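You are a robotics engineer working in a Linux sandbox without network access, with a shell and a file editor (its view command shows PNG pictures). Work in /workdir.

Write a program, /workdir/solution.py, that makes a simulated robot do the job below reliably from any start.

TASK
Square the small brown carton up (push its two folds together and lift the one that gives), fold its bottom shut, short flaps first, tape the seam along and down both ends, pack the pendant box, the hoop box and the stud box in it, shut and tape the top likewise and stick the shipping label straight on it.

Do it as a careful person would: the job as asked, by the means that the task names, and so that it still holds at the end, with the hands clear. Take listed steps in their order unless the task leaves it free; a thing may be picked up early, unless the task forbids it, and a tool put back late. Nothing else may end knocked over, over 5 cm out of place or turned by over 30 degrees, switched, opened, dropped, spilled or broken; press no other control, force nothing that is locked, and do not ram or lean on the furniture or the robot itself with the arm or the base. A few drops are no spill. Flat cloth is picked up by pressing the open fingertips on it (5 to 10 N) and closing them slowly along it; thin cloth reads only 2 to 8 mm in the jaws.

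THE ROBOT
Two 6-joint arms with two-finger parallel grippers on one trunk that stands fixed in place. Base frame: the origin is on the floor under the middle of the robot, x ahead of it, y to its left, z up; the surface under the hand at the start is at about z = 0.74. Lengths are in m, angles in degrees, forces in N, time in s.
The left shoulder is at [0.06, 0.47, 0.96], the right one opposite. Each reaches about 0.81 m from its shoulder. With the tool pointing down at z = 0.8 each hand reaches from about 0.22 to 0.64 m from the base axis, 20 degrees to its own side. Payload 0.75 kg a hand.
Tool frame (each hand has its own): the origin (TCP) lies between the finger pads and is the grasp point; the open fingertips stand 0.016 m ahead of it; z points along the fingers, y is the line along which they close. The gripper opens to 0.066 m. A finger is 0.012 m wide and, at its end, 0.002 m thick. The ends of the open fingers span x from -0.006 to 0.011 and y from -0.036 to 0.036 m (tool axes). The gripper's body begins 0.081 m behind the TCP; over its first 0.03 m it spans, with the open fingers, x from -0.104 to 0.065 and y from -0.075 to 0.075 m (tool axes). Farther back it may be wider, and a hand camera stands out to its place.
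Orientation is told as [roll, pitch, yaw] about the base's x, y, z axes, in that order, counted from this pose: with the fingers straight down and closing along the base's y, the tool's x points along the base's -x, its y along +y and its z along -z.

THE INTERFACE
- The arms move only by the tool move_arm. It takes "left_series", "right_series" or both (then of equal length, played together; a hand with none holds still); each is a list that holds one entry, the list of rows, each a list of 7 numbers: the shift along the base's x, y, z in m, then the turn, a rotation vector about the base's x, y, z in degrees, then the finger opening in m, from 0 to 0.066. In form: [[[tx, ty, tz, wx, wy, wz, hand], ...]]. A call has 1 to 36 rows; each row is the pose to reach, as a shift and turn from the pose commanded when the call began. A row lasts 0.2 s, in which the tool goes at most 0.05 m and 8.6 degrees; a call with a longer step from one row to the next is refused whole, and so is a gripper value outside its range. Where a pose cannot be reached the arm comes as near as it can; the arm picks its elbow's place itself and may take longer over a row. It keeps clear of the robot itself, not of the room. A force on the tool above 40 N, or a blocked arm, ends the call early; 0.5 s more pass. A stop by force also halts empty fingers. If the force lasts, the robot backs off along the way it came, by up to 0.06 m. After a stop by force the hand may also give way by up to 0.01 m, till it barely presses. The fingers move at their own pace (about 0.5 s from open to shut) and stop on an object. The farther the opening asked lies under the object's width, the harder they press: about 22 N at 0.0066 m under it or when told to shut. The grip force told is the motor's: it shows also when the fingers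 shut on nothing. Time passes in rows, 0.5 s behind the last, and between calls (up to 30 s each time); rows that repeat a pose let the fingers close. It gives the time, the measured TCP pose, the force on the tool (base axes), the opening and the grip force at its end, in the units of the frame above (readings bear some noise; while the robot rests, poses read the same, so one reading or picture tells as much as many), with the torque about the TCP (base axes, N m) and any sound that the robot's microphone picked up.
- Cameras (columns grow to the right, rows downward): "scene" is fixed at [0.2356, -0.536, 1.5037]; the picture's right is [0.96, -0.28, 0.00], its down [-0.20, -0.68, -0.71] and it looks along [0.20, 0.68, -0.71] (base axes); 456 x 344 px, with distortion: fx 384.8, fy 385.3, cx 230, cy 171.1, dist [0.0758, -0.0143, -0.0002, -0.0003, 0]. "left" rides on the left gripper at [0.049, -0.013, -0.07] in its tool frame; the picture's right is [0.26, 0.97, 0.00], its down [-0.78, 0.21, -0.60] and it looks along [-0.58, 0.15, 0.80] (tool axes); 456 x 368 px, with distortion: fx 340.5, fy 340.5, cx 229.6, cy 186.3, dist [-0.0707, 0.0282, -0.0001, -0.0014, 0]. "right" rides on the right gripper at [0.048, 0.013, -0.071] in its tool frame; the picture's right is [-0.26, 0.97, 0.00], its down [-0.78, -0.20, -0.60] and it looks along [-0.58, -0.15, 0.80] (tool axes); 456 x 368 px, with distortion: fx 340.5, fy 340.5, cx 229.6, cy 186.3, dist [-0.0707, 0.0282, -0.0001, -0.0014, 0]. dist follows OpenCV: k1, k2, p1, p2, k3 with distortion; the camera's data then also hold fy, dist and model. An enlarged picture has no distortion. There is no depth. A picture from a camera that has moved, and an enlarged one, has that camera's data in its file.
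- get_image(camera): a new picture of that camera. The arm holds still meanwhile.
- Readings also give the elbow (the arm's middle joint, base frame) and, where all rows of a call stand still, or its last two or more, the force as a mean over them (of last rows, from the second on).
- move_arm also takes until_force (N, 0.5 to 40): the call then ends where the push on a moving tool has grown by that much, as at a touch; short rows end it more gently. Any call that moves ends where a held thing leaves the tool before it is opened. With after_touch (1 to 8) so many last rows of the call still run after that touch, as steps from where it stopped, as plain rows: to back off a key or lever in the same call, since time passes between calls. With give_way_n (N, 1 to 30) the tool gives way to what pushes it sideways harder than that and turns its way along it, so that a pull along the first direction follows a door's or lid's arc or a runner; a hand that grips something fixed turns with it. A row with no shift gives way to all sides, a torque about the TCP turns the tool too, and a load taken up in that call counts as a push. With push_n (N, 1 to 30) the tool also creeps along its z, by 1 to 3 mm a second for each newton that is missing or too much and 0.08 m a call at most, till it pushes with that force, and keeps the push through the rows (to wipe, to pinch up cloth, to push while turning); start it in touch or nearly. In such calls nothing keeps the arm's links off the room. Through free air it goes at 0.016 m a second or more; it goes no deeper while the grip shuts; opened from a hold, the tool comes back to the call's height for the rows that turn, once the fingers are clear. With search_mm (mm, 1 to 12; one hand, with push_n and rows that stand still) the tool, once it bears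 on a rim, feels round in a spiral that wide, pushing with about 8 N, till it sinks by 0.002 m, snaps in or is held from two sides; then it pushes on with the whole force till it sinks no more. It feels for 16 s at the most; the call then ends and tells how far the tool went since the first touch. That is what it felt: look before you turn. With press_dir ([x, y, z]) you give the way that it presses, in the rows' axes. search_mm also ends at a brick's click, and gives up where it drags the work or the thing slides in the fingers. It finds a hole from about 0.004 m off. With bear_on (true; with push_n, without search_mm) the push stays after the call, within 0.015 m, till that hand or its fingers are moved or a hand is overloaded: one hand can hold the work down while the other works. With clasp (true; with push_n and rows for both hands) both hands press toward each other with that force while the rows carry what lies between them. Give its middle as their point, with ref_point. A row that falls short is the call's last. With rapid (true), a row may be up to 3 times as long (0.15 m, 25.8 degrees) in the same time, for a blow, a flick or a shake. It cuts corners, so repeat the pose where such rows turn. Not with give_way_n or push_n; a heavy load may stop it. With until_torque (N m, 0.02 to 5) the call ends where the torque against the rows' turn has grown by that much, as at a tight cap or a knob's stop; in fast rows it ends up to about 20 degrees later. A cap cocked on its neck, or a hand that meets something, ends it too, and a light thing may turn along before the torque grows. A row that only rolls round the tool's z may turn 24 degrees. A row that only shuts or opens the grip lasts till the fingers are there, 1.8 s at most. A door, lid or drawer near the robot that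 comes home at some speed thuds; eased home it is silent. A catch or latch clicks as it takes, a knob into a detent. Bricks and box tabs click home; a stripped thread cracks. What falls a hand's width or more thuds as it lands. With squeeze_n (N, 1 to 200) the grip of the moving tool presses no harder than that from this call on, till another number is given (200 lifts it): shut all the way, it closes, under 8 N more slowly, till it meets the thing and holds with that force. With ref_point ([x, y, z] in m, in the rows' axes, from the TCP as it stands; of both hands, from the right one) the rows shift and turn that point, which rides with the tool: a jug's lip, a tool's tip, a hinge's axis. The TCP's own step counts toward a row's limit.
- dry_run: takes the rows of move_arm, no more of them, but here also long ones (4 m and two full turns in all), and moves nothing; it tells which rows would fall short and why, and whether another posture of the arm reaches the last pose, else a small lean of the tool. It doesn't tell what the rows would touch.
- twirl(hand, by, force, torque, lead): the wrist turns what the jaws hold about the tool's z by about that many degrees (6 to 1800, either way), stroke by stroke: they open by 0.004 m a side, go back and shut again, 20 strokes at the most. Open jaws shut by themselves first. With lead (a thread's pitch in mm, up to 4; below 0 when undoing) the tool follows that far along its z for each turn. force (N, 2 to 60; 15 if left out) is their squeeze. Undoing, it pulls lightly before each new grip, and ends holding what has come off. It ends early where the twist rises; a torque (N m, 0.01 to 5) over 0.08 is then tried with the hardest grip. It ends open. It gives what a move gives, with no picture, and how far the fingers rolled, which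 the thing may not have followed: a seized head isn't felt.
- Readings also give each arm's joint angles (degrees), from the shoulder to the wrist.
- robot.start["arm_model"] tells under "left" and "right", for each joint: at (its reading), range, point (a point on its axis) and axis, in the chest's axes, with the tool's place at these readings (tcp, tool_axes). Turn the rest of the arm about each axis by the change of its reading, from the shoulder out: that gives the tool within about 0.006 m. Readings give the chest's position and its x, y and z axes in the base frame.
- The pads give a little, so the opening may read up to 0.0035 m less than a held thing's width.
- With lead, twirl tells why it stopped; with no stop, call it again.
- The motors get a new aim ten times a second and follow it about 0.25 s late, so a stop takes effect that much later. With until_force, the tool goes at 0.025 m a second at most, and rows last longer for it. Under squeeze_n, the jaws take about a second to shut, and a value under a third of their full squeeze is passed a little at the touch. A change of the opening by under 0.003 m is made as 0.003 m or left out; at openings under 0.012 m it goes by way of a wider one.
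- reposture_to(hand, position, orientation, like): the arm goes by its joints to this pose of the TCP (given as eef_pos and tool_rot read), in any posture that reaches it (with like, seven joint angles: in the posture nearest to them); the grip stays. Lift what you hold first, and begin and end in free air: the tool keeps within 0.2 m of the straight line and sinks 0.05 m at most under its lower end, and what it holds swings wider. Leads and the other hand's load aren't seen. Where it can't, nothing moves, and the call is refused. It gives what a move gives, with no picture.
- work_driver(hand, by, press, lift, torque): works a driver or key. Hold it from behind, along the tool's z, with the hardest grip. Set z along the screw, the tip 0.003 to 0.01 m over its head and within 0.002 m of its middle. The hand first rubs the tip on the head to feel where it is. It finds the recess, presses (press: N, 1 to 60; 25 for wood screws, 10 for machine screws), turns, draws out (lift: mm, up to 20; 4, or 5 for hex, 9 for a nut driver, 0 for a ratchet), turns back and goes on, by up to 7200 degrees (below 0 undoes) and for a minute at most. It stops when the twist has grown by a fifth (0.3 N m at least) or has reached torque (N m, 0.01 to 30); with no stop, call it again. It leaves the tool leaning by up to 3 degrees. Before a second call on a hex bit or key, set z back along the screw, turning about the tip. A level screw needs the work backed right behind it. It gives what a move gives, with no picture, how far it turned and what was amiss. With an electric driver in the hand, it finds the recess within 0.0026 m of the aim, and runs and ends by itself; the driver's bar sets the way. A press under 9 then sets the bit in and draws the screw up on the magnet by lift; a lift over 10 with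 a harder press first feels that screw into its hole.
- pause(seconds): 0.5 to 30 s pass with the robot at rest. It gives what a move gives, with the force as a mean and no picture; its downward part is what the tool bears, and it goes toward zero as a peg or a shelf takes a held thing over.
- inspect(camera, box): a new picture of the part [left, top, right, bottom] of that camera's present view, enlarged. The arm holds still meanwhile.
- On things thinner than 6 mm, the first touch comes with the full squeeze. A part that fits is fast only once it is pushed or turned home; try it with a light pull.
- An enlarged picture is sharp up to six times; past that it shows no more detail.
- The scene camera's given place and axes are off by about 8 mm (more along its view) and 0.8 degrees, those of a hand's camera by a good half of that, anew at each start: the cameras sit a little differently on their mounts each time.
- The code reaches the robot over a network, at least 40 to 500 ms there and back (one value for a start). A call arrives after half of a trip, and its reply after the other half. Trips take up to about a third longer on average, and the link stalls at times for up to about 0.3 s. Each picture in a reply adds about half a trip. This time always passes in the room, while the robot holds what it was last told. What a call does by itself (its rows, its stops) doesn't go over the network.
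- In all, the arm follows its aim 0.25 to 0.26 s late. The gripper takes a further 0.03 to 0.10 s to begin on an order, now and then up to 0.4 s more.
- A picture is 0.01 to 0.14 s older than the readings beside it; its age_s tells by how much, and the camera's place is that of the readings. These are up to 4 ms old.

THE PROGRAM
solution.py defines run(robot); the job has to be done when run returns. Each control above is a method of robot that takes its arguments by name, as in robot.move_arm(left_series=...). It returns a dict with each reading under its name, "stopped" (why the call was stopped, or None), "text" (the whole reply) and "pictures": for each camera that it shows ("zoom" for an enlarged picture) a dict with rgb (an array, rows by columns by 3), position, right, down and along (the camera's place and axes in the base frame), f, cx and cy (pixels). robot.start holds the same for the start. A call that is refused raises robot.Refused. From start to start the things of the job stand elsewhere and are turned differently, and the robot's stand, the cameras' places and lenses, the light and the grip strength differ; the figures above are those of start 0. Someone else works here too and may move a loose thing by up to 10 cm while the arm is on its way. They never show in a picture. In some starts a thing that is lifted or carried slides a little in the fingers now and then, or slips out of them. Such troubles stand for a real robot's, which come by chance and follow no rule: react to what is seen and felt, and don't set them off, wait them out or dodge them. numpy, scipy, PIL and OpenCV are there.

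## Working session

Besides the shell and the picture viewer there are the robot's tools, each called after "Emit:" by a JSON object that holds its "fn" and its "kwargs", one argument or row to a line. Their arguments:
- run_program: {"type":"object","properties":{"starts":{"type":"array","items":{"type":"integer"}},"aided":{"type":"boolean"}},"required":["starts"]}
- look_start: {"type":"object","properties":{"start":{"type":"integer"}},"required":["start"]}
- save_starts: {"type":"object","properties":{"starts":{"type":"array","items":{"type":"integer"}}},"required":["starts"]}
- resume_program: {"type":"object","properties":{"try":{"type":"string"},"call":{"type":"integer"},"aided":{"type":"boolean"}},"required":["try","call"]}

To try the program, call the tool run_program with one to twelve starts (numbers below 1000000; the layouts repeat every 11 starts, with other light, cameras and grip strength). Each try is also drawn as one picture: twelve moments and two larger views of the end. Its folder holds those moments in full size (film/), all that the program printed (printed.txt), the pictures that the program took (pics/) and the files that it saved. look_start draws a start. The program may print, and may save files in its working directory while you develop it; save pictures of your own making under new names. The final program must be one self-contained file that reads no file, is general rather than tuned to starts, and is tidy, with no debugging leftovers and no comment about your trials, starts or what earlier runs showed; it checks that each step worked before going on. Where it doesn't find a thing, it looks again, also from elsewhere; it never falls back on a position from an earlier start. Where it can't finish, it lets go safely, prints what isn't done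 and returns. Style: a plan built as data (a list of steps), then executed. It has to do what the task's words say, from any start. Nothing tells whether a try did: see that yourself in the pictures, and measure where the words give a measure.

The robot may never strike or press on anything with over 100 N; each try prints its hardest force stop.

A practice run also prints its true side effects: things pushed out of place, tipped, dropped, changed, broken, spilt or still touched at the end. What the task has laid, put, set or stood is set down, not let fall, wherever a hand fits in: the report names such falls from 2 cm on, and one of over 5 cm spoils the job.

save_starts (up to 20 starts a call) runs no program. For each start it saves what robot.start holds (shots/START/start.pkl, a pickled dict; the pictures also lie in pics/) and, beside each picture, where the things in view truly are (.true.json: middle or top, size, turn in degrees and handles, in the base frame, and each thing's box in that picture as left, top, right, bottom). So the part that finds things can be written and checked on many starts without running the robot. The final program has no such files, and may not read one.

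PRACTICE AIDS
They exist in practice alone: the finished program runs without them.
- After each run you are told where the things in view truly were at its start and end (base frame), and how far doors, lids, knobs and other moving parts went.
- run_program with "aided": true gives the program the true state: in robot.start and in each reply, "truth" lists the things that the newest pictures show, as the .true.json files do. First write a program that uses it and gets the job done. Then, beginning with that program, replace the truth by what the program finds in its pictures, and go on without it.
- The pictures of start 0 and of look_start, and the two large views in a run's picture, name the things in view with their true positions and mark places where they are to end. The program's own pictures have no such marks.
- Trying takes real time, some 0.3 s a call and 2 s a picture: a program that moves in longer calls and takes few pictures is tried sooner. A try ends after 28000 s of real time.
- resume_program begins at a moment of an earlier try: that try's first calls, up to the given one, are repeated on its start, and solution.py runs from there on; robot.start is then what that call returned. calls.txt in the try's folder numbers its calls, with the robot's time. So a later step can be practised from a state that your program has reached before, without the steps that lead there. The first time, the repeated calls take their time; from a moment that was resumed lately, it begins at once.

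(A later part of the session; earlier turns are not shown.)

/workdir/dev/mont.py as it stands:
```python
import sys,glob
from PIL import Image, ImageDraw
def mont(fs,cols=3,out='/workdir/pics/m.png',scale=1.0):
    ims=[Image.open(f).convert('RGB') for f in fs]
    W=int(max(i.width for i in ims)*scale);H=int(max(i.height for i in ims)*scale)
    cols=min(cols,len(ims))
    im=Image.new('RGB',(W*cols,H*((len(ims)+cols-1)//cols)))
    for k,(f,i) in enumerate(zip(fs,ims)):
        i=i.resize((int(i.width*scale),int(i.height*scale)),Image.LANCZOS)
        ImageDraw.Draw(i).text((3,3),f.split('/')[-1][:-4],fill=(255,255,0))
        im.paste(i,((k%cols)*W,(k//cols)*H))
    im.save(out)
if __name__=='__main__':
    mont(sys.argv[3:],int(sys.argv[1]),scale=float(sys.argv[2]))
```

```bash
cd /workdir && cat src/d_things.py && cat src/e_job.py
```

```text
# ---------------------------------------------------------------- the things of the job

HALF_LONG, HALF_WIDE, CARD = 0.1, 0.075, 0.004      # the carton's inside, and its card
LONG_RIM, SHORT_RIM, FLAP = 0.0457, 0.0418, 0.076   # the hinges' distance from the middle, and the flaps' length
BOX = np.array([0.09, 0.055, 0.034])
LABEL, LABEL_LEVEL = np.array([0.09, 0.06]), TABLE + 0.075
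BOX_HUES = {'pendant box': (-0.17, 0.3, -0.4), 'hoop box': (-0.1, -0.49, 0), 'stud box': (0.52, 0.13, 0.21)}
WHITE, RED = (0.6, 0.06, 0.06), (-0.3, 0.49, 0.07)
CELL = 0.005
GRID = np.stack(np.meshgrid(np.arange(0.14, 0.8, CELL), np.arange(-0.75, 0.75, CELL), [0], indexing='ij'), -1)[:, :, 0]

# The tape gun's axes start at its hub: x from the handle to the nose, z up as it lies on the table.
ROLLER, HANDLE, GUN_LEVEL = np.array([0.1075, -0.06, 0]), np.array([-0.0835, -0.027, 0]), TABLE + 0.029
GUN = [slab((-0.187, -0.0585), (-0.038, -0.016), (-0.015, 0.015)), drum(np.zeros(2), 0.054, (-0.024, 0.024)),
       drum(np.zeros(2), 0.038, (0.024, 0.026)), drum(ROLLER[:2], 0.0125, (-0.024, 0.026))]


def carton_solids(corner, folds, legs):
    """The walls, with those flaps that are not folded yet, and the upper flaps. x runs along the carton and z through it.
    Walls and folds go left, right, near, far."""
    long, wide = HALF_LONG * X, HALF_WIDE * toward(corner)
    walls, flaps = [], []
    for k, (middle, along) in enumerate(((-long, wide), (long, wide), (-wide, long), (wide, long))):
        out = np.cross(unit(along), UP)
        out *= np.sign(out @ middle)
        half, middle, across, rim = norm(along), middle + CARD / 2 * out, (-CARD / 2, CARD / 2), (SHORT_RIM, LONG_RIM)[k // 2]
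        height = -rim - FLAP * legs, rim + FLAP * (folds is None)
        walls += placed([slab((-half, half), across, height)], middle, np.c_[unit(along), out, UP])
        if folds is not None:
            flaps += placed([slab((0.002 - half, half - 0.002), across, (0, FLAP))], middle + rim * UP,
                            np.c_[unit(along), arc(folds[k], out, 1), arc(90 + folds[k], out, 1)])
    return walls + flaps


def likeness(views, points, hue, masked=False):
    """How much the pictures show a hue at each of the points, from 0 to 1."""
    total, seen, leeway = 0, 0, (0.45 if hue[0] > 0 else 0.9, 0.2, 0.2)
    for view in views:
        pixels = view.project(points)
        valid = view.shows(pixels) & ~(masked & view.at(view.arms, pixels))
        total, seen = total + valid * np.exp(-norm((view.at(view.hues, pixels) - hue) / leeway) ** 2), seen + valid
    return total / (seen + 0.3)


def peaks(image, count):
    """The places on the table at which a map stands out from what lies round them."""
    image = cv2.blur(image, (11, 11)) - 1.5 * cv2.blur(image, (35, 35))
    for _ in range(count):
        place = GRID[np.unravel_index(image.argmax(), image.shape)]
        image[norm(GRID - place) < 0.05] = -1
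        yield place


class Thing:
    """Something to be found in pictures. Its values begin with x, y and yaw."""
    level, hue, patch = TABLE, None, None   # the height, hue and half size of a plain part round its origin
    radius, stray, masked, enough, sure = 0.09, 0.024, True, 0.4, 0.6
    spread, turns = [0.01, 0.01, 5], np.arange(0, 180, 6.0)

    def __init__(self, name):
        self.name, self.values = name, np.zeros(len(self.spread))

    @property
    def centre(self):
        return at_height(self.values, self.level)

    @property
    def axes(self):
        return spin(self.values[2])

    def facing(self, views, point):
        """The views that show a point best."""
        views = [view for view in views if view.shows(view.project(point), 15)]
        return sorted(views, key=lambda view: norm(view.project(point) - np.divide(view.size, 2)))[:6]

    def score(self, views, values):
        score = agreement(views, self.shape(values), self.masked)
        if self.hue is not None:
            spots = np.array(list(itertools.product(*np.outer(self.patch, np.linspace(-1, 1, 7)), [0])))
            points = at_height(values, self.level) + spots @ spin(values[2]).T
            score *= min(1, 3.5 * likeness(views, points, self.hue, self.masked).mean())
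        return score

    def best(self, views, values, reach, turns, step, count=2):
        views = self.facing(views, at_height(values, self.level))
        fits = [fit(views, self.shape, guess, self.spread, self.masked)
                for guess in sweep(views, self.shape, values, reach, turns, step, self.masked, count if views else 0)]
        return max([(self.score(views, found), found) for found in fits], key=lambda pair: pair[0], default=(0, values))

    def anywhere(self, views, within=2.0):
        alike = likeness(views, GRID + self.level * UP, self.hue) * (norm(GRID - at_height(self.values, 0)) < within)
        return [self.best(views, place, 0.024, self.turns, 0.004) for place in peaks(alike, 4)]

    def around(self, views):
        return self.anywhere(views, 0.17)

    def update(self, views, near=True, far=True):
        """Seeks it where it was and, if it is not plain there, round that place; or else anywhere. Tells whether it was found."""
        if near:
            results = [self.best(views, self.values, self.stray, np.arange(-9, 10, 3.0), self.stray / 8)]
            if views and far and results[0][0] < self.sure:
                results += [(score - 0.08, values) for score, values in self.around(views)]
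        else:
            results = self.anywhere(views)
        self.quality, values = max(results, key=lambda pair: pair[0], default=(0, None))
        if self.quality >= self.enough:
            self.values = values
        return self.quality >= self.enough


class Box(Thing):
    level, patch, enough, sure = LID, (0.038, 0.021), 0.48, 0.66

    def __init__(self, name):
        super().__init__(name)
        self.hue = BOX_HUES[name]

    def shape(self, values):
        return placed([slab(*np.outer(BOX, [-0.5, 0.5]))], at_height(values, LID - BOX[2] / 2), spin(values[2]))


class Label(Thing):
    """The label on its feeder; its yaw points from the free end inward."""
    level, hue, patch, radius, masked, turns = LABEL_LEVEL, WHITE, (0.04, 0.026), 0.11, False, np.arange(-60, 61, 5.0)

    @property
    def tip(self):
        return self.centre - LABEL[0] / 2 * self.axes[:, 0]

    def shape(self, values):
        solids = [slab(*np.outer(LABEL, [-0.5, 0.5]), (-0.0005, 0)),
                  slab((-0.013, 0.095), (-0.0585, 0.0585), (TABLE - LABEL_LEVEL, -0.001))]
        return placed(solids, at_height(values, LABEL_LEVEL), spin(values[2]))

    def update(self, views, near=True, far=True):
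        views = [view.unprinted() for view in views]
        found = super().update(views, near, far)
        if found:
            self.values = fit(self.facing(views, self.centre), lambda values: self.shape(values)[:1],
                              self.values, self.spread, self.masked)
        return found


class LaidLabel(Label):
    """As much of the label as lies flat on the carton, from its far end on."""
    level, masked, enough = TABLE + 2 * LONG_RIM + CARD, True, 0.5

    def __init__(self, values, length):
        self.name, self.values, self.length = 'label', values, length

    def shape(self, values):
        solid = slab(LABEL[0] / 2 - np.array([self.length, 0]), LABEL[1] * np.array([-0.5, 0.5]), (-0.0005, 0))
        return placed([solid], at_height(values, self.level), spin(values[2]))


class Gun(Thing):
    level, hue, patch, radius, turns = GUN_LEVEL + 0.026, RED, (0.024, 0.024), 0.17, np.arange(-180, 180, 5.0)

    def shape(self, values):
        return placed(GUN, at_height(values, GUN_LEVEL), spin(values[2]))


class Blank(Thing):
    """The carton on its side: x, y and yaw of the wall on the table, and the angle at which the next one rises."""
    radius, enough, sure, spread = 0.23, 0.42, 0.6, [0.01, 0.01, 5, 3]

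    @property
    def hinge(self):
        """The middle of the right edge of the wall on the table."""
        return self.centre + HALF_LONG * self.axes[:, 0] + CARD / 2 * UP

    def shape(self, values):
        axes = np.c_[toward(values[2]), UP, toward(values[2] - 90)]
        middle = at_height(values, TABLE + CARD) + axes @ (HALF_WIDE * toward(values[3]))
        return placed(carton_solids(values[3], None, True), middle, axes)

    def around(self, views):
        if self.values[3] < 10:
            return [self.best(views, self.values, 0.12, np.arange(-60, 61, 3.0), 0.006, 3)]
        return [self.best(views, np.r_[self.values[:3], rise], 0.12, np.arange(-12, 13, 4.0), 0.006, 1)
                for rise in range(4, 95, 8)]

    def anywhere(self, views):
        if self.values[3] > 10:
            return [self.best(views, np.r_[self.values[:3], rise], 0.2, np.arange(-36, 37, 6.0), 0.008, 1)
                    for rise in range(4, 95, 8)]

        def outline(values):
            return placed([slab((-0.177, 0.177), (-0.12, 0.12), (0, 2 * CARD))], at_height(values, TABLE), spin(values[2]))

        patch, results = np.array([0.42, 0.15, TABLE]), []
        for x, y, yaw in sweep(self.facing(views, patch), outline, patch * [1, 1, 0], 0.24, np.arange(0, 180, 3.0), 0.008):
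            for way in (yaw, yaw - 180):
                guess = np.r_[[x, y] - HALF_WIDE * toward(way)[:2], way, 2]
                results.append(self.best(views, guess, 0.009, np.arange(-3, 4, 1.5), 0.003, 1))
        return results


class Carton(Thing):
    """The carton on end: x, y and yaw, the angle of its corners, and how far the four upper flaps are folded."""
    radius, stray, enough, sure, spread = 0.17, 0.048, 0.28, 0.45, [0.01, 0.01, 5, 4, 6, 6, 6, 6]
    legs = True     # the lower flaps are still open, and it stands on them
    taped = 0       # the length of the upper seam that is taped, from its right end on

    @property
    def middle(self):
        return at_height(self.values, TABLE + LONG_RIM + (FLAP if self.legs else CARD / 2))

    @property
    def level(self):
        return self.middle[2] + SHORT_RIM

    @property
    def folds(self):
        return self.values[4:]

    def shape(self, values):
        folds, tape = values[4:], []
        if self.taped:
            folds = np.where(folds > 75, 90, folds)
            tape = [slab(HALF_LONG + CARD - np.array([self.taped, 0]), (-0.024, 0.024), LONG_RIM + np.array([0.002, 0.0025]))]
        return placed(carton_solids(values[3], folds, self.legs) + tape, at_height(values, self.middle[2]), spin(values[2]))

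    def around(self, views):
        return [self.best(views, self.values, 0.12, np.arange(-36, 37, 4.0), 0.006, 3)]

    def anywhere(self, views):
        return [self.best(views, self.values, 0.2, np.arange(-90, 90, 5.0), 0.008, 4)]

    def recognise(self, views, states):
        """Finds which of several states the flaps are in, and how far the long ones are folded."""
        fits = [self.best(views, np.r_[self.values[:4], folds], self.stray, np.arange(-9, 10, 3.0), self.stray / 8)
                for folds in states]
        self.values = max(fits, key=lambda pair: pair[0])[1]
        if 15 < self.folds[2] < 75:
            self.taped = 0
            for k in (2, 3):
                self.read_fold(views, k, 0, 70)

    def read_fold(self, views, k, low, high, trust=0):
        """Finds how far a flap is folded, between two bounds. With trust, only plain edges overrule what is expected."""
        def shown(angle):
            self.values[4 + k] = angle
            solids = self.shape(self.values)
            edges = sum((trace(view, solids, 0.0025, True, [4 + k])[4] - 0.3).sum() for view in views)
            return edges + trust * (abs(angle - expected) < 8)

        self.values, expected = self.values.copy(), self.folds[k]
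        self.values[4 + k] = max(np.arange(low, high + 1, 2.5), key=shown)


def table_edge(wood):
    """How far ahead of the robot the table begins, given a map of where wood shows."""
    profile = np.percentile(wood[:45, 40:200], 70, axis=1)
    return GRID[np.flatnonzero(profile < 0.5 * np.median(profile[-8:])).max(initial=0), 0, 0]


def bare_up_to(wood, near, right, left):
    """How far ahead a strip of the table is bare."""
    x, y = GRID[:, 0, 0], GRID[0, :, 1]
    taken = (cv2.medianBlur(wood.astype(np.float32), 5)[:, (y > right) & (y < left)] < 0.25).sum(1) > 3
    return x[taken & (x > near)].min(initial=x[-1])


# ---------------------------------------------------------------- looking and reaching

PARK = {'left': np.array([0.0, -40, 135, 0, 75, 0]), 'right': np.array([-50.0, -40, 135, 0, 75, 0])}
# Postures from which the hand cameras see the table from many sides.
LOOKS = np.array([[82, -10, 138, -85, 57, -25], [28, 17, 82, 7, 76, -80], [25, 4, 96, 9, 57, -117],
                  [6, 17, 97, -108, -88, -146], [6, -2, 140, 101, 69, 16], [87, 28, 80, 110, -64, 41],
                  [86, 43, 61, 108, -93, 87], [85, -9, 139, 89, -64, 149], [51, 46, 37, 8, 86, 122],
                  [59, 36, 58, -3, 81, 78]], float)
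SIGHT = unit([-0.43, 0, 0.89])      # the way in which a hand camera looks past the fingers


class Bench:
    """Knows where the things are, and gets the hands to them."""

    def __init__(self, robot):
        self.bot = Bot(robot)
        self.left, self.right = self.hands = self.bot.hands
        self.eyes = Eyes(self.bot)
        self.boxes = {name: Box(name) for name in BOX_HUES}
        self.label, self.gun, self.blank, self.carton = Label('label'), Gun('tape gun'), Blank('carton'), Carton('carton')

    def park(self, *hands):
        for hand in hands or self.hands:
            if abs(hand.q - PARK[hand.side]).max() > 3:
                self.bot.move_joints(hand, PARK[hand.side])

    def put_back(self, hand):
        """Sets down what a hand holds, the way it was taken up."""
        (above, *lift), posture = hand.taken
        self.bot.move_joints(hand, posture)
        hand.load, hand.taken = NOTHING, None
        self.bot.go(hand, *lift[-2::-1], step=0.008)
        self.bot.grip(hand, above[2])
        self.bot.fly(hand, above, step=0.015)

    def let_go(self):
        """Draws the hands back from wherever they are, puts back what they hold and parks them."""
        for hand in self.hands:
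            hand.halt()
            if hand.width < 0.01 and hand.taken:
                hand.load, hand.taken = NOTHING, None
            if hand.pos[2] < TABLE + 0.27:
                back = -0.04 * at_height(hand.R[:, 2], 0) ** 3
                with contextlib.suppress(Failed):
                    self.bot.fly(hand, (hand.p + back + 0.02 * UP,),
                                 (at_height(hand.p + back, max(hand.p[2] + 0.06, TABLE + 0.23)),), step=0.012)
        for hand in self.hands:
            with contextlib.suppress(Failed):
                if hand.taken:
                    self.put_back(hand)
                self.park(hand)

    def survey(self):
        """Looks at the table from many sides, which tells the errors of joints and cameras, and finds all things."""
        blocks = self.bot.blocks
        blocks.update(things=Block((0.6, 0), (0.9, 1.4), TABLE + 0.11), back=Block((0.85, 0), (0.56, 1.4), 1.1))
        for hand in self.hands:
            self.bot.hop(hand, hand.q - [0, 2, 0, 0, 0, 0])
        self.park()
        views = [self.eyes.zoom(np.array([x, y, LID]), 0.17) for x, y in ((.42, -.1), (.42, .15), (.42, .4), (.62, .2))]
        views = [view for view in views if view]
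        for hand in self.hands:
            for q in LOOKS:
                self.bot.move_joints(hand, q)
                views.append(self.eyes.look(hand))
            self.park(hand)
        self.eyes.calibrate(views)
        things = [*self.boxes.values(), self.label, self.gun, self.blank]
        doubtful = [thing for thing in things if not thing.update(views, near=False) or thing.quality < thing.sure - 0.1]
        if doubtful:
            views += self.scan()
        for thing in things:
            if thing in doubtful and not thing.update(views, near=False):
                raise Failed(f'the {thing.name} is not to be seen')
            self.note(thing)
        wood = likeness(views, GRID + TABLE * UP, WOOD, True)
        self.edge = table_edge(wood)
        del blocks['things'], blocks['back']
        blocks['leaflet'] = Block((bare_up_to(wood, 0.5, 0.25, 0.38) + 0.25, 0.275), (0.4, 0.35), 1.1)
        front = bare_up_to(wood, 0.4, -0.65, -0.3)
        blocks['display'] = Block([(front + 0.2, -0.65), (front + 0.27, -0.65)], (0.4, 0.6), np.array([TABLE + 0.05, 1.1]))
        self.lane = np.array([max(self.edge + 0.075, 0.315), -0.3])
        self.queue = sorted(self.boxes, key=lambda name: norm(self.boxes[name].values[:2] - self.lane))
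        blocks['wall'] = Block((0.5, self.gun.values[1] + 0.35), (1, 0.4), 1.6)

    def note(self, thing):
        """Has the arms keep clear of a thing."""
        along, yaw = thing.axes[:, 0], thing.values[2]
        if isinstance(thing, Box):
            block = Block(thing.centre, BOX[:2], LID, yaw)
        elif thing is self.label:
            block = Block(thing.centre + 0.026 * along, (0.142, 0.12), LABEL_LEVEL, yaw)
        elif thing is self.gun:
            middles = thing.centre + np.array([(-0.12, -0.027, 0), (0, 0, 0), (0.08, -0.04, 0)]) @ thing.axes.T
            block = Block(middles, [(0.14, 0.03), (0.112, 0.112), (0.1, 0.08)], thing.level - np.array([0.01, 0, 0]), yaw)
        elif thing is self.blank:
            run, rise = 2 * HALF_WIDE * toward(thing.values[3])[:2]
            block = Block(thing.centre + run / 2 * along, (0.21 + abs(run), 0.24), TABLE + 2 * CARD + rise, yaw)
        else:
            block = Block(thing.centre, (0.208, 0.158), thing.level + 0.008 + FLAP * cos(thing.folds.min()), yaw)
        self.bot.blocks[thing.name] = block

    def glance(self, thing):
        """Pictures of a thing from all cameras that face it."""
        views = [self.eyes.zoom(thing.centre, thing.radius)]
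        for hand in self.hands:
            ray = (thing.centre - hand.pos) @ hand.rot - LENS * [1, hand.sign, 1]
            if 0.1 < norm(ray) < 0.6 and unit(ray) @ (LENS_AXES[:, 2] * [1, hand.sign, 1]) > cos(28):
                views.append(self.eyes.look(hand))
        views = [view for view in views if view]
        for view, hand in itertools.product(views, self.hands):
            middles, radii = hand.balls(hand.q_read + hand.offset)
            view.cover(middles[0, len(GRIPPER):-6], radii[len(GRIPPER):-6])
        return views

    def peer(self, hand, point, aside=0, leans=(0, 15, -15, 30)):
        """Holds a hand's camera over a place, if it can."""
        course = heading(point - hand.shoulder)
        for lean, distance, swing in itertools.product(leans, (0.28, 0.22), (aside, aside / 2, -20, 20)):
            axes = tilt(course + swing, lean)
            pose = point - axes @ (distance * SIGHT + LENS), axes, OPEN
            q = self.bot.posture_for(hand, [pose], margin=0.03)
            if q is not None and self.bot.apart(hand, q)[0] > 0.05:
                self.bot.travel(hand, [pose])
                return True
        return False

    def overview(self, thing):
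        """Pictures of a thing with no arm over it: from the scene camera, and from a hand if the arms hide it from that."""
        views = self.glance(thing)
        points = corners_of(thing.shape(thing.values))
        if not any((view.shows(view.project(points)) & ~view.at(view.arms, view.project(points))).mean() > 0.7 for view in views):
            for hand in self.hands:
                if self.peer(hand, thing.centre):
                    views.append(self.eyes.look(hand))
                    self.park(hand)
        return views

    def scan(self):
        """Pictures of the whole table from above."""
        views = []
        for hand in self.hands:
            for x, y in ((0.4, 0.6), (0.4, 0.4), (0.35, 0.15), (0.5, 0.1)):
                if self.peer(hand, np.array([x, hand.sign * y, LID]), -20):
                    views.append(self.eyes.look(hand))
            self.park(hand)
        return views

    def seek(self, thing, free=None):
        """Looks for a thing from elsewhere, with the hands that are free."""
        free, views = self.hands if free is None else free, []
        for aside in (0, 40, -40) if free else ():
            self.park(*free)
            views += [self.eyes.zoom(thing.centre, thing.radius + 0.1)] * (aside == 0)
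            for hand in free:
                if self.peer(hand, thing.centre, aside):
                    views.append(self.eyes.look(hand))
                    self.park(hand)
            if thing.update([view for view in views if view]):
                return
        if len(free) < 2 or not thing.update([view for view in views if view] + self.scan(), near=False):
            raise Failed(f'the {thing.name} is not to be seen')

    def find(self, thing, free=None):
        """Looks where a thing is now."""
        if not thing.update(self.glance(thing)):
            self.seek(thing, free)
        self.note(thing)

    def choose(self, route, options, ignore=()):
        """The first option, a hand and what else a route takes, with which that hand can go the route."""
        return next((option for option in options if self.bot.posture_for(option[0], route(*option), ignore) is not None), None)

    def line_up(self, thing, go, free=None):
        """Has go() bring the hands near a thing, and again till they are near where it is seen from there."""
        sought = False
        for _ in range(4):
            go()
            before = thing.values
            if thing.update(self.glance(thing)) or sought:
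                self.note(thing)
                if norm(thing.values[:2] - before[:2]) < 0.025 and abs(wrap(thing.values[2] - before[2], 180)) < 12:
                    return go()
            else:
                self.seek(thing, free)
                self.note(thing)
                sought = True
        raise Failed(f'the {thing.name} does not stay where it is seen')

    def approach(self, thing, route, options, ignore=(), free=None):
        """Brings a hand to the start of a route at a thing. Gives the hand and the route."""
        def go():
            option = self.choose(route, options, (thing.name, *ignore))
            if option is None:
                raise Failed(f'no hand gets at the {thing.name}')
            self.bot.travel(option[0], route(*option), (thing.name, *ignore))
            return option[0], route(*option)

        return self.line_up(thing, go, free)

    def drag(self, thing, hands, spot, top, moves):
        """Presses the spread fingertips on a spot of a thing and draws it along the table.
        The moves tell the spot's shift in x and y and the turn, from the start on; it makes as many as the arm can."""
        def route(hand, count, lean, way):
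            axes = tilt(thing.values[2] + way, lean)
            tip = at_height(thing.centre + thing.axes @ spot, top + 0.003)
            return [by_tip(tip + 0.09 * UP + 0.03 * axes[:, 0], axes, OPEN), by_tip(tip, axes),
                    *[by_tip(tip + at_height(move, 0), spin(move[2]) @ axes) for move in moves[:count]]]

        options = itertools.product(hands, range(len(moves), 0, -1), (0, 12, 24), (0, 180) if thing is self.blank else (90, -90))
        before = thing.centre
        hand, (_, start, *path) = self.approach(thing, route, list(options), ['table', *self.boxes])
        if norm(thing.centre - before) > 0.025:
            return
        legs = np.diff([start[0], *[pose[0] for pose in path]], axis=0)
        self.bot.fly(hand, (start[0] + 0.012 * UP,))
        self.bot.go(hand, start, step=0.006)
        self.bot.go(hand, start, start, start, *path[:-1], (path[-1][0] + 0.004 * unit(legs[-1]), path[-1][1]),
                    step=max(0.012, norm(legs).sum() / 26), push_n=7)
        self.bot.shift(hand, 0.05 * UP, step=0.02)
        self.bot.hop(hand, hand.q - [0, 4, 0, 0, 0, 0])
        move = moves[len(path) - 1]
        shift = at_height(move, 0) + (np.eye(3) - spin(move[2])) @ thing.axes @ spot
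        thing.values = thing.values + np.r_[shift[:2], move[2], np.zeros(len(thing.values) - 3)]
        self.note(thing)
```

```bash
cd /workdir && ls runs/138_start1030/pics | grep png | head -150 | tr '\n' ' '; echo; head -5 runs/138_start1030/calls.txt; awk '{print $1,$2,$3,$4,$5}' runs/138_start1030/calls.txt | sed -n 1,200p | paste - - - - | cut -c1-200
```

```text
000_left.png 000_right.png 000_scene.png 001_scene.png 008_zoom.png 009_zoom.png 010_zoom.png 011_zoom.png 015_left.png 019_left.png 021_left.png 028_left.png 037_left.png 041_left.png 043_left.png 047_left.png 052_left.png 055_left.png 061_right.png 065_right.png 067_right.png 074_right.png 083_right.png 087_right.png 089_right.png 093_right.png 098_right.png 100_right.png 109_zoom.png 110_right.png 123_zoom.png 124_right.png 129_zoom.png 130_right.png 143_zoom.png 144_right.png 149_zoom.png 150_left.png 164_zoom.png 167_zoom.png 170_left.png 174_right.png 181_zoom.png 182_right.png 190_zoom.png 191_right.png 193_zoom.png 194_right.png 204_zoom.png 205_right.png 209_zoom.png 211_left.png 216_right.png 219_zoom.png 221_left.png 226_right.png 229_zoom.png 231_left.png 237_right.png 243_left.png 245_left.png 247_left.png 249_left.png 253_right.png 255_right.png 257_right.png 260_right.png 272_zoom.png 273_right.png 277_zoom.png 279_left.png 283_right.png 287_zoom.png 289_left.png 293_right.png 296_zoom.png 299_left.png 304_right.png 310_left.png 312_left.png 314_left.png 316_left.png 320_right.png 322_right.png 324_right.png 326_right.png 334_zoom.png 335_right.png 339_zoom.png 341_left.png 346_right.png 349_zoom.png 351_left.png 355_right.png 358_zoom.png 361_left.png 366_right.png 371_left.png 373_left.png 376_left.png 378_left.png 382_right.png 384_right.png 386_right.png 388_right.png 400_zoom.png 401_right.png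 405_zoom.png 407_left.png 411_right.png 414_zoom.png 417_left.png 421_right.png 424_zoom.png 426_left.png 431_right.png 437_left.png 439_left.png 441_left.png 443_left.png 447_right.png 449_right.png 451_right.png 453_right.png 461_zoom.png 462_right.png 466_zoom.png 468_left.png 472_right.png 475_zoom.png 477_left.png 482_right.png 485_zoom.png 487_left.png 492_right.png 497_left.png 499_left.png 502_left.png 504_left.png 508_right.png 510_right.png 512_right.png 514_right.png 523_zoom.png 524_right.png 529_zoom.png 531_left.png 535_right.png 538_zoom.png 540_left.png 
1 0.2 s get_image
2 1.6 s reposture_to
3 2.8 s reposture_to
4 4.8 s reposture_to
5 7.0 s reposture_to
1 0.2 s get_image 	2 1.6 s reposture_to 	3 2.8 s reposture_to 	4 4.8 s reposture_to 
5 7.0 s reposture_to 	6 9.2 s reposture_to 	7 9.6 s inspect 	8 10.2 s inspect 
9 10.8 s inspect 	10 11.4 s inspect 	11 13.6 s reposture_to 	12 15.5 s reposture_to 
13 15.9 s get_image 	14 18.2 s reposture_to 	15 20.1 s reposture_to 	16 20.5 s get_image 
17 22.4 s reposture_to 	18 22.8 s get_image 	19 25.5 s reposture_to 	20 27.3 s reposture_to 
21 29.6 s reposture_to 	22 31.8 s reposture_to 	23 32.2 s get_image 	24 35.4 s reposture_to 
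25 37.4 s reposture_to 	26 39.1 s reposture_to 	27 40.9 s reposture_to 	28 43.2 s reposture_to 
29 45.4 s reposture_to 	30 45.9 s get_image 	31 48.4 s reposture_to 	32 50.8 s reposture_to 
33 51.3 s get_image 	34 53.2 s reposture_to 	35 53.6 s get_image 	36 55.7 s reposture_to 
37 57.6 s reposture_to 	38 58.0 s get_image 	39 60.3 s reposture_to 	40 62.4 s reposture_to 
41 64.5 s reposture_to 	42 64.9 s get_image 	43 66.8 s reposture_to 	44 67.2 s get_image 
45 69.3 s reposture_to 	46 71.2 s reposture_to 	47 73.6 s reposture_to 	48 76.0 s reposture_to 
49 76.4 s get_image 	50 78.7 s reposture_to 	51 80.7 s reposture_to 	52 81.1 s get_image 
53 82.9 s reposture_to 	54 83.3 s get_image 	55 86.1 s reposture_to 	56 87.9 s reposture_to 
57 90.3 s reposture_to 	58 92.4 s reposture_to 	59 92.9 s get_image 	60 96.2 s reposture_to 
61 98.2 s reposture_to 	62 99.9 s reposture_to 	63 101.7 s reposture_to 	64 104.0 s reposture_to 
65 106.3 s reposture_to 	66 106.7 s get_image 	67 109.3 s reposture_to 	68 111.7 s reposture_to 
69 112.1 s get_image 	70 114.1 s reposture_to 	71 114.4 s get_image 	72 116.5 s reposture_to 
73 118.4 s reposture_to 	74 118.8 s get_image 	75 121.2 s reposture_to 	76 123.3 s reposture_to 
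77 125.4 s reposture_to 	78 125.8 s get_image 	79 127.7 s reposture_to 	80 128.1 s get_image 
81 130.8 s reposture_to 	82 132.6 s reposture_to 	83 134.5 s reposture_to 	84 166.3 s reposture_to 
85 167.9 s reposture_to 	86 169.7 s reposture_to 	87 170.1 s inspect 	88 170.7 s get_image 
89 172.5 s reposture_to 	90 174.2 s move_arm 	91 175.3 s move_arm 	92 176.4 s move_arm 
93 178.1 s move_arm 	94 180.0 s move_arm 	95 185.2 s move_arm 	96 187.0 s move_arm 
97 188.3 s move_arm 	98 189.8 s move_arm 	99 190.2 s inspect 	100 190.8 s get_image 
101 193.4 s reposture_to 	102 195.3 s reposture_to 	103 197.2 s reposture_to 	104 197.7 s inspect 
105 198.3 s get_image 	106 200.1 s reposture_to 	107 202.0 s move_arm 	108 203.1 s move_arm 
109 204.2 s move_arm 	110 206.0 s move_arm 	111 207.8 s move_arm 	112 213.5 s move_arm 
113 215.2 s move_arm 	114 216.6 s move_arm 	115 218.0 s move_arm 	116 218.5 s inspect 
117 219.1 s get_image 	118 221.6 s reposture_to 	119 223.2 s reposture_to 	120 225.4 s reposture_to 
121 227.4 s reposture_to 	122 227.9 s inspect 	123 228.4 s get_image 	124 230.3 s reposture_to 
125 231.8 s move_arm 	126 232.9 s move_arm 	127 234.0 s move_arm 	128 235.1 s move_arm 
129 237.0 s move_arm 	130 238.9 s move_arm 	131 243.2 s move_arm 	132 245.2 s move_arm 
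133 246.6 s move_arm 	134 248.1 s move_arm 	135 248.5 s inspect 	136 251.6 s reposture_to 
137 253.4 s reposture_to 	138 253.8 s inspect 	139 256.4 s reposture_to 	140 256.8 s get_image 
141 259.3 s reposture_to 	142 261.5 s reposture_to 	143 263.7 s reposture_to 	144 264.1 s get_image 
145 266.6 s reposture_to 	146 268.8 s reposture_to 	147 274.1 s reposture_to 	148 275.9 s reposture_to 
149 277.6 s reposture_to 	150 278.0 s inspect 	151 278.6 s get_image 	152 281.9 s reposture_to 
153 283.6 s move_arm 	154 285.3 s move_arm 	155 286.8 s move_arm 	156 288.3 s move_arm 
157 289.8 s move_arm 	158 290.2 s inspect 	159 290.8 s get_image 	160 293.0 s reposture_to 
161 293.4 s inspect 	162 294.0 s get_image 	163 297.3 s reposture_to 	164 299.1 s move_arm 
165 300.1 s move_arm 	166 301.3 s move_arm 	167 303.0 s move_arm 	168 304.5 s move_arm 
169 306.0 s move_arm 	170 307.6 s move_arm 	171 308.0 s inspect 	172 308.6 s get_image 
173 313.8 s reposture_to 	174 315.8 s reposture_to 	175 317.6 s reposture_to 	176 318.0 s inspect 
177 320.6 s reposture_to 	178 320.9 s get_image 	179 323.5 s reposture_to 	180 325.8 s reposture_to 
181 328.0 s reposture_to 	182 328.4 s get_image 	183 330.8 s reposture_to 	184 333.0 s reposture_to 
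185 336.0 s inspect 	186 338.6 s reposture_to 	187 339.0 s get_image 	188 341.7 s reposture_to 
189 343.8 s reposture_to 	190 346.0 s reposture_to 	191 346.4 s get_image 	192 348.8 s reposture_to 
193 351.0 s reposture_to 	194 356.0 s inspect 	195 358.8 s reposture_to 	196 359.2 s get_image 
197 362.0 s reposture_to 	198 364.8 s reposture_to 	199 366.7 s reposture_to 	200 368.5 s reposture_to 
```

```bash
cd /workdir && d=runs/138_start1030/pics && python3 dev/mont.py 4 0.8 $d/000_scene.png $d/149_zoom.png $d/150_left.png $d/164_zoom.png $d/167_zoom.png $d/170_left.png $d/174_right.png $d/181_zoom.png $d/182_right.png $d/190_zoom.png $d/191_right.png $d/193_zoom.png $d/194_right.png $d/204_zoom.png $d/205_right.png $d/216_right.png
```

```text
(no output)
```

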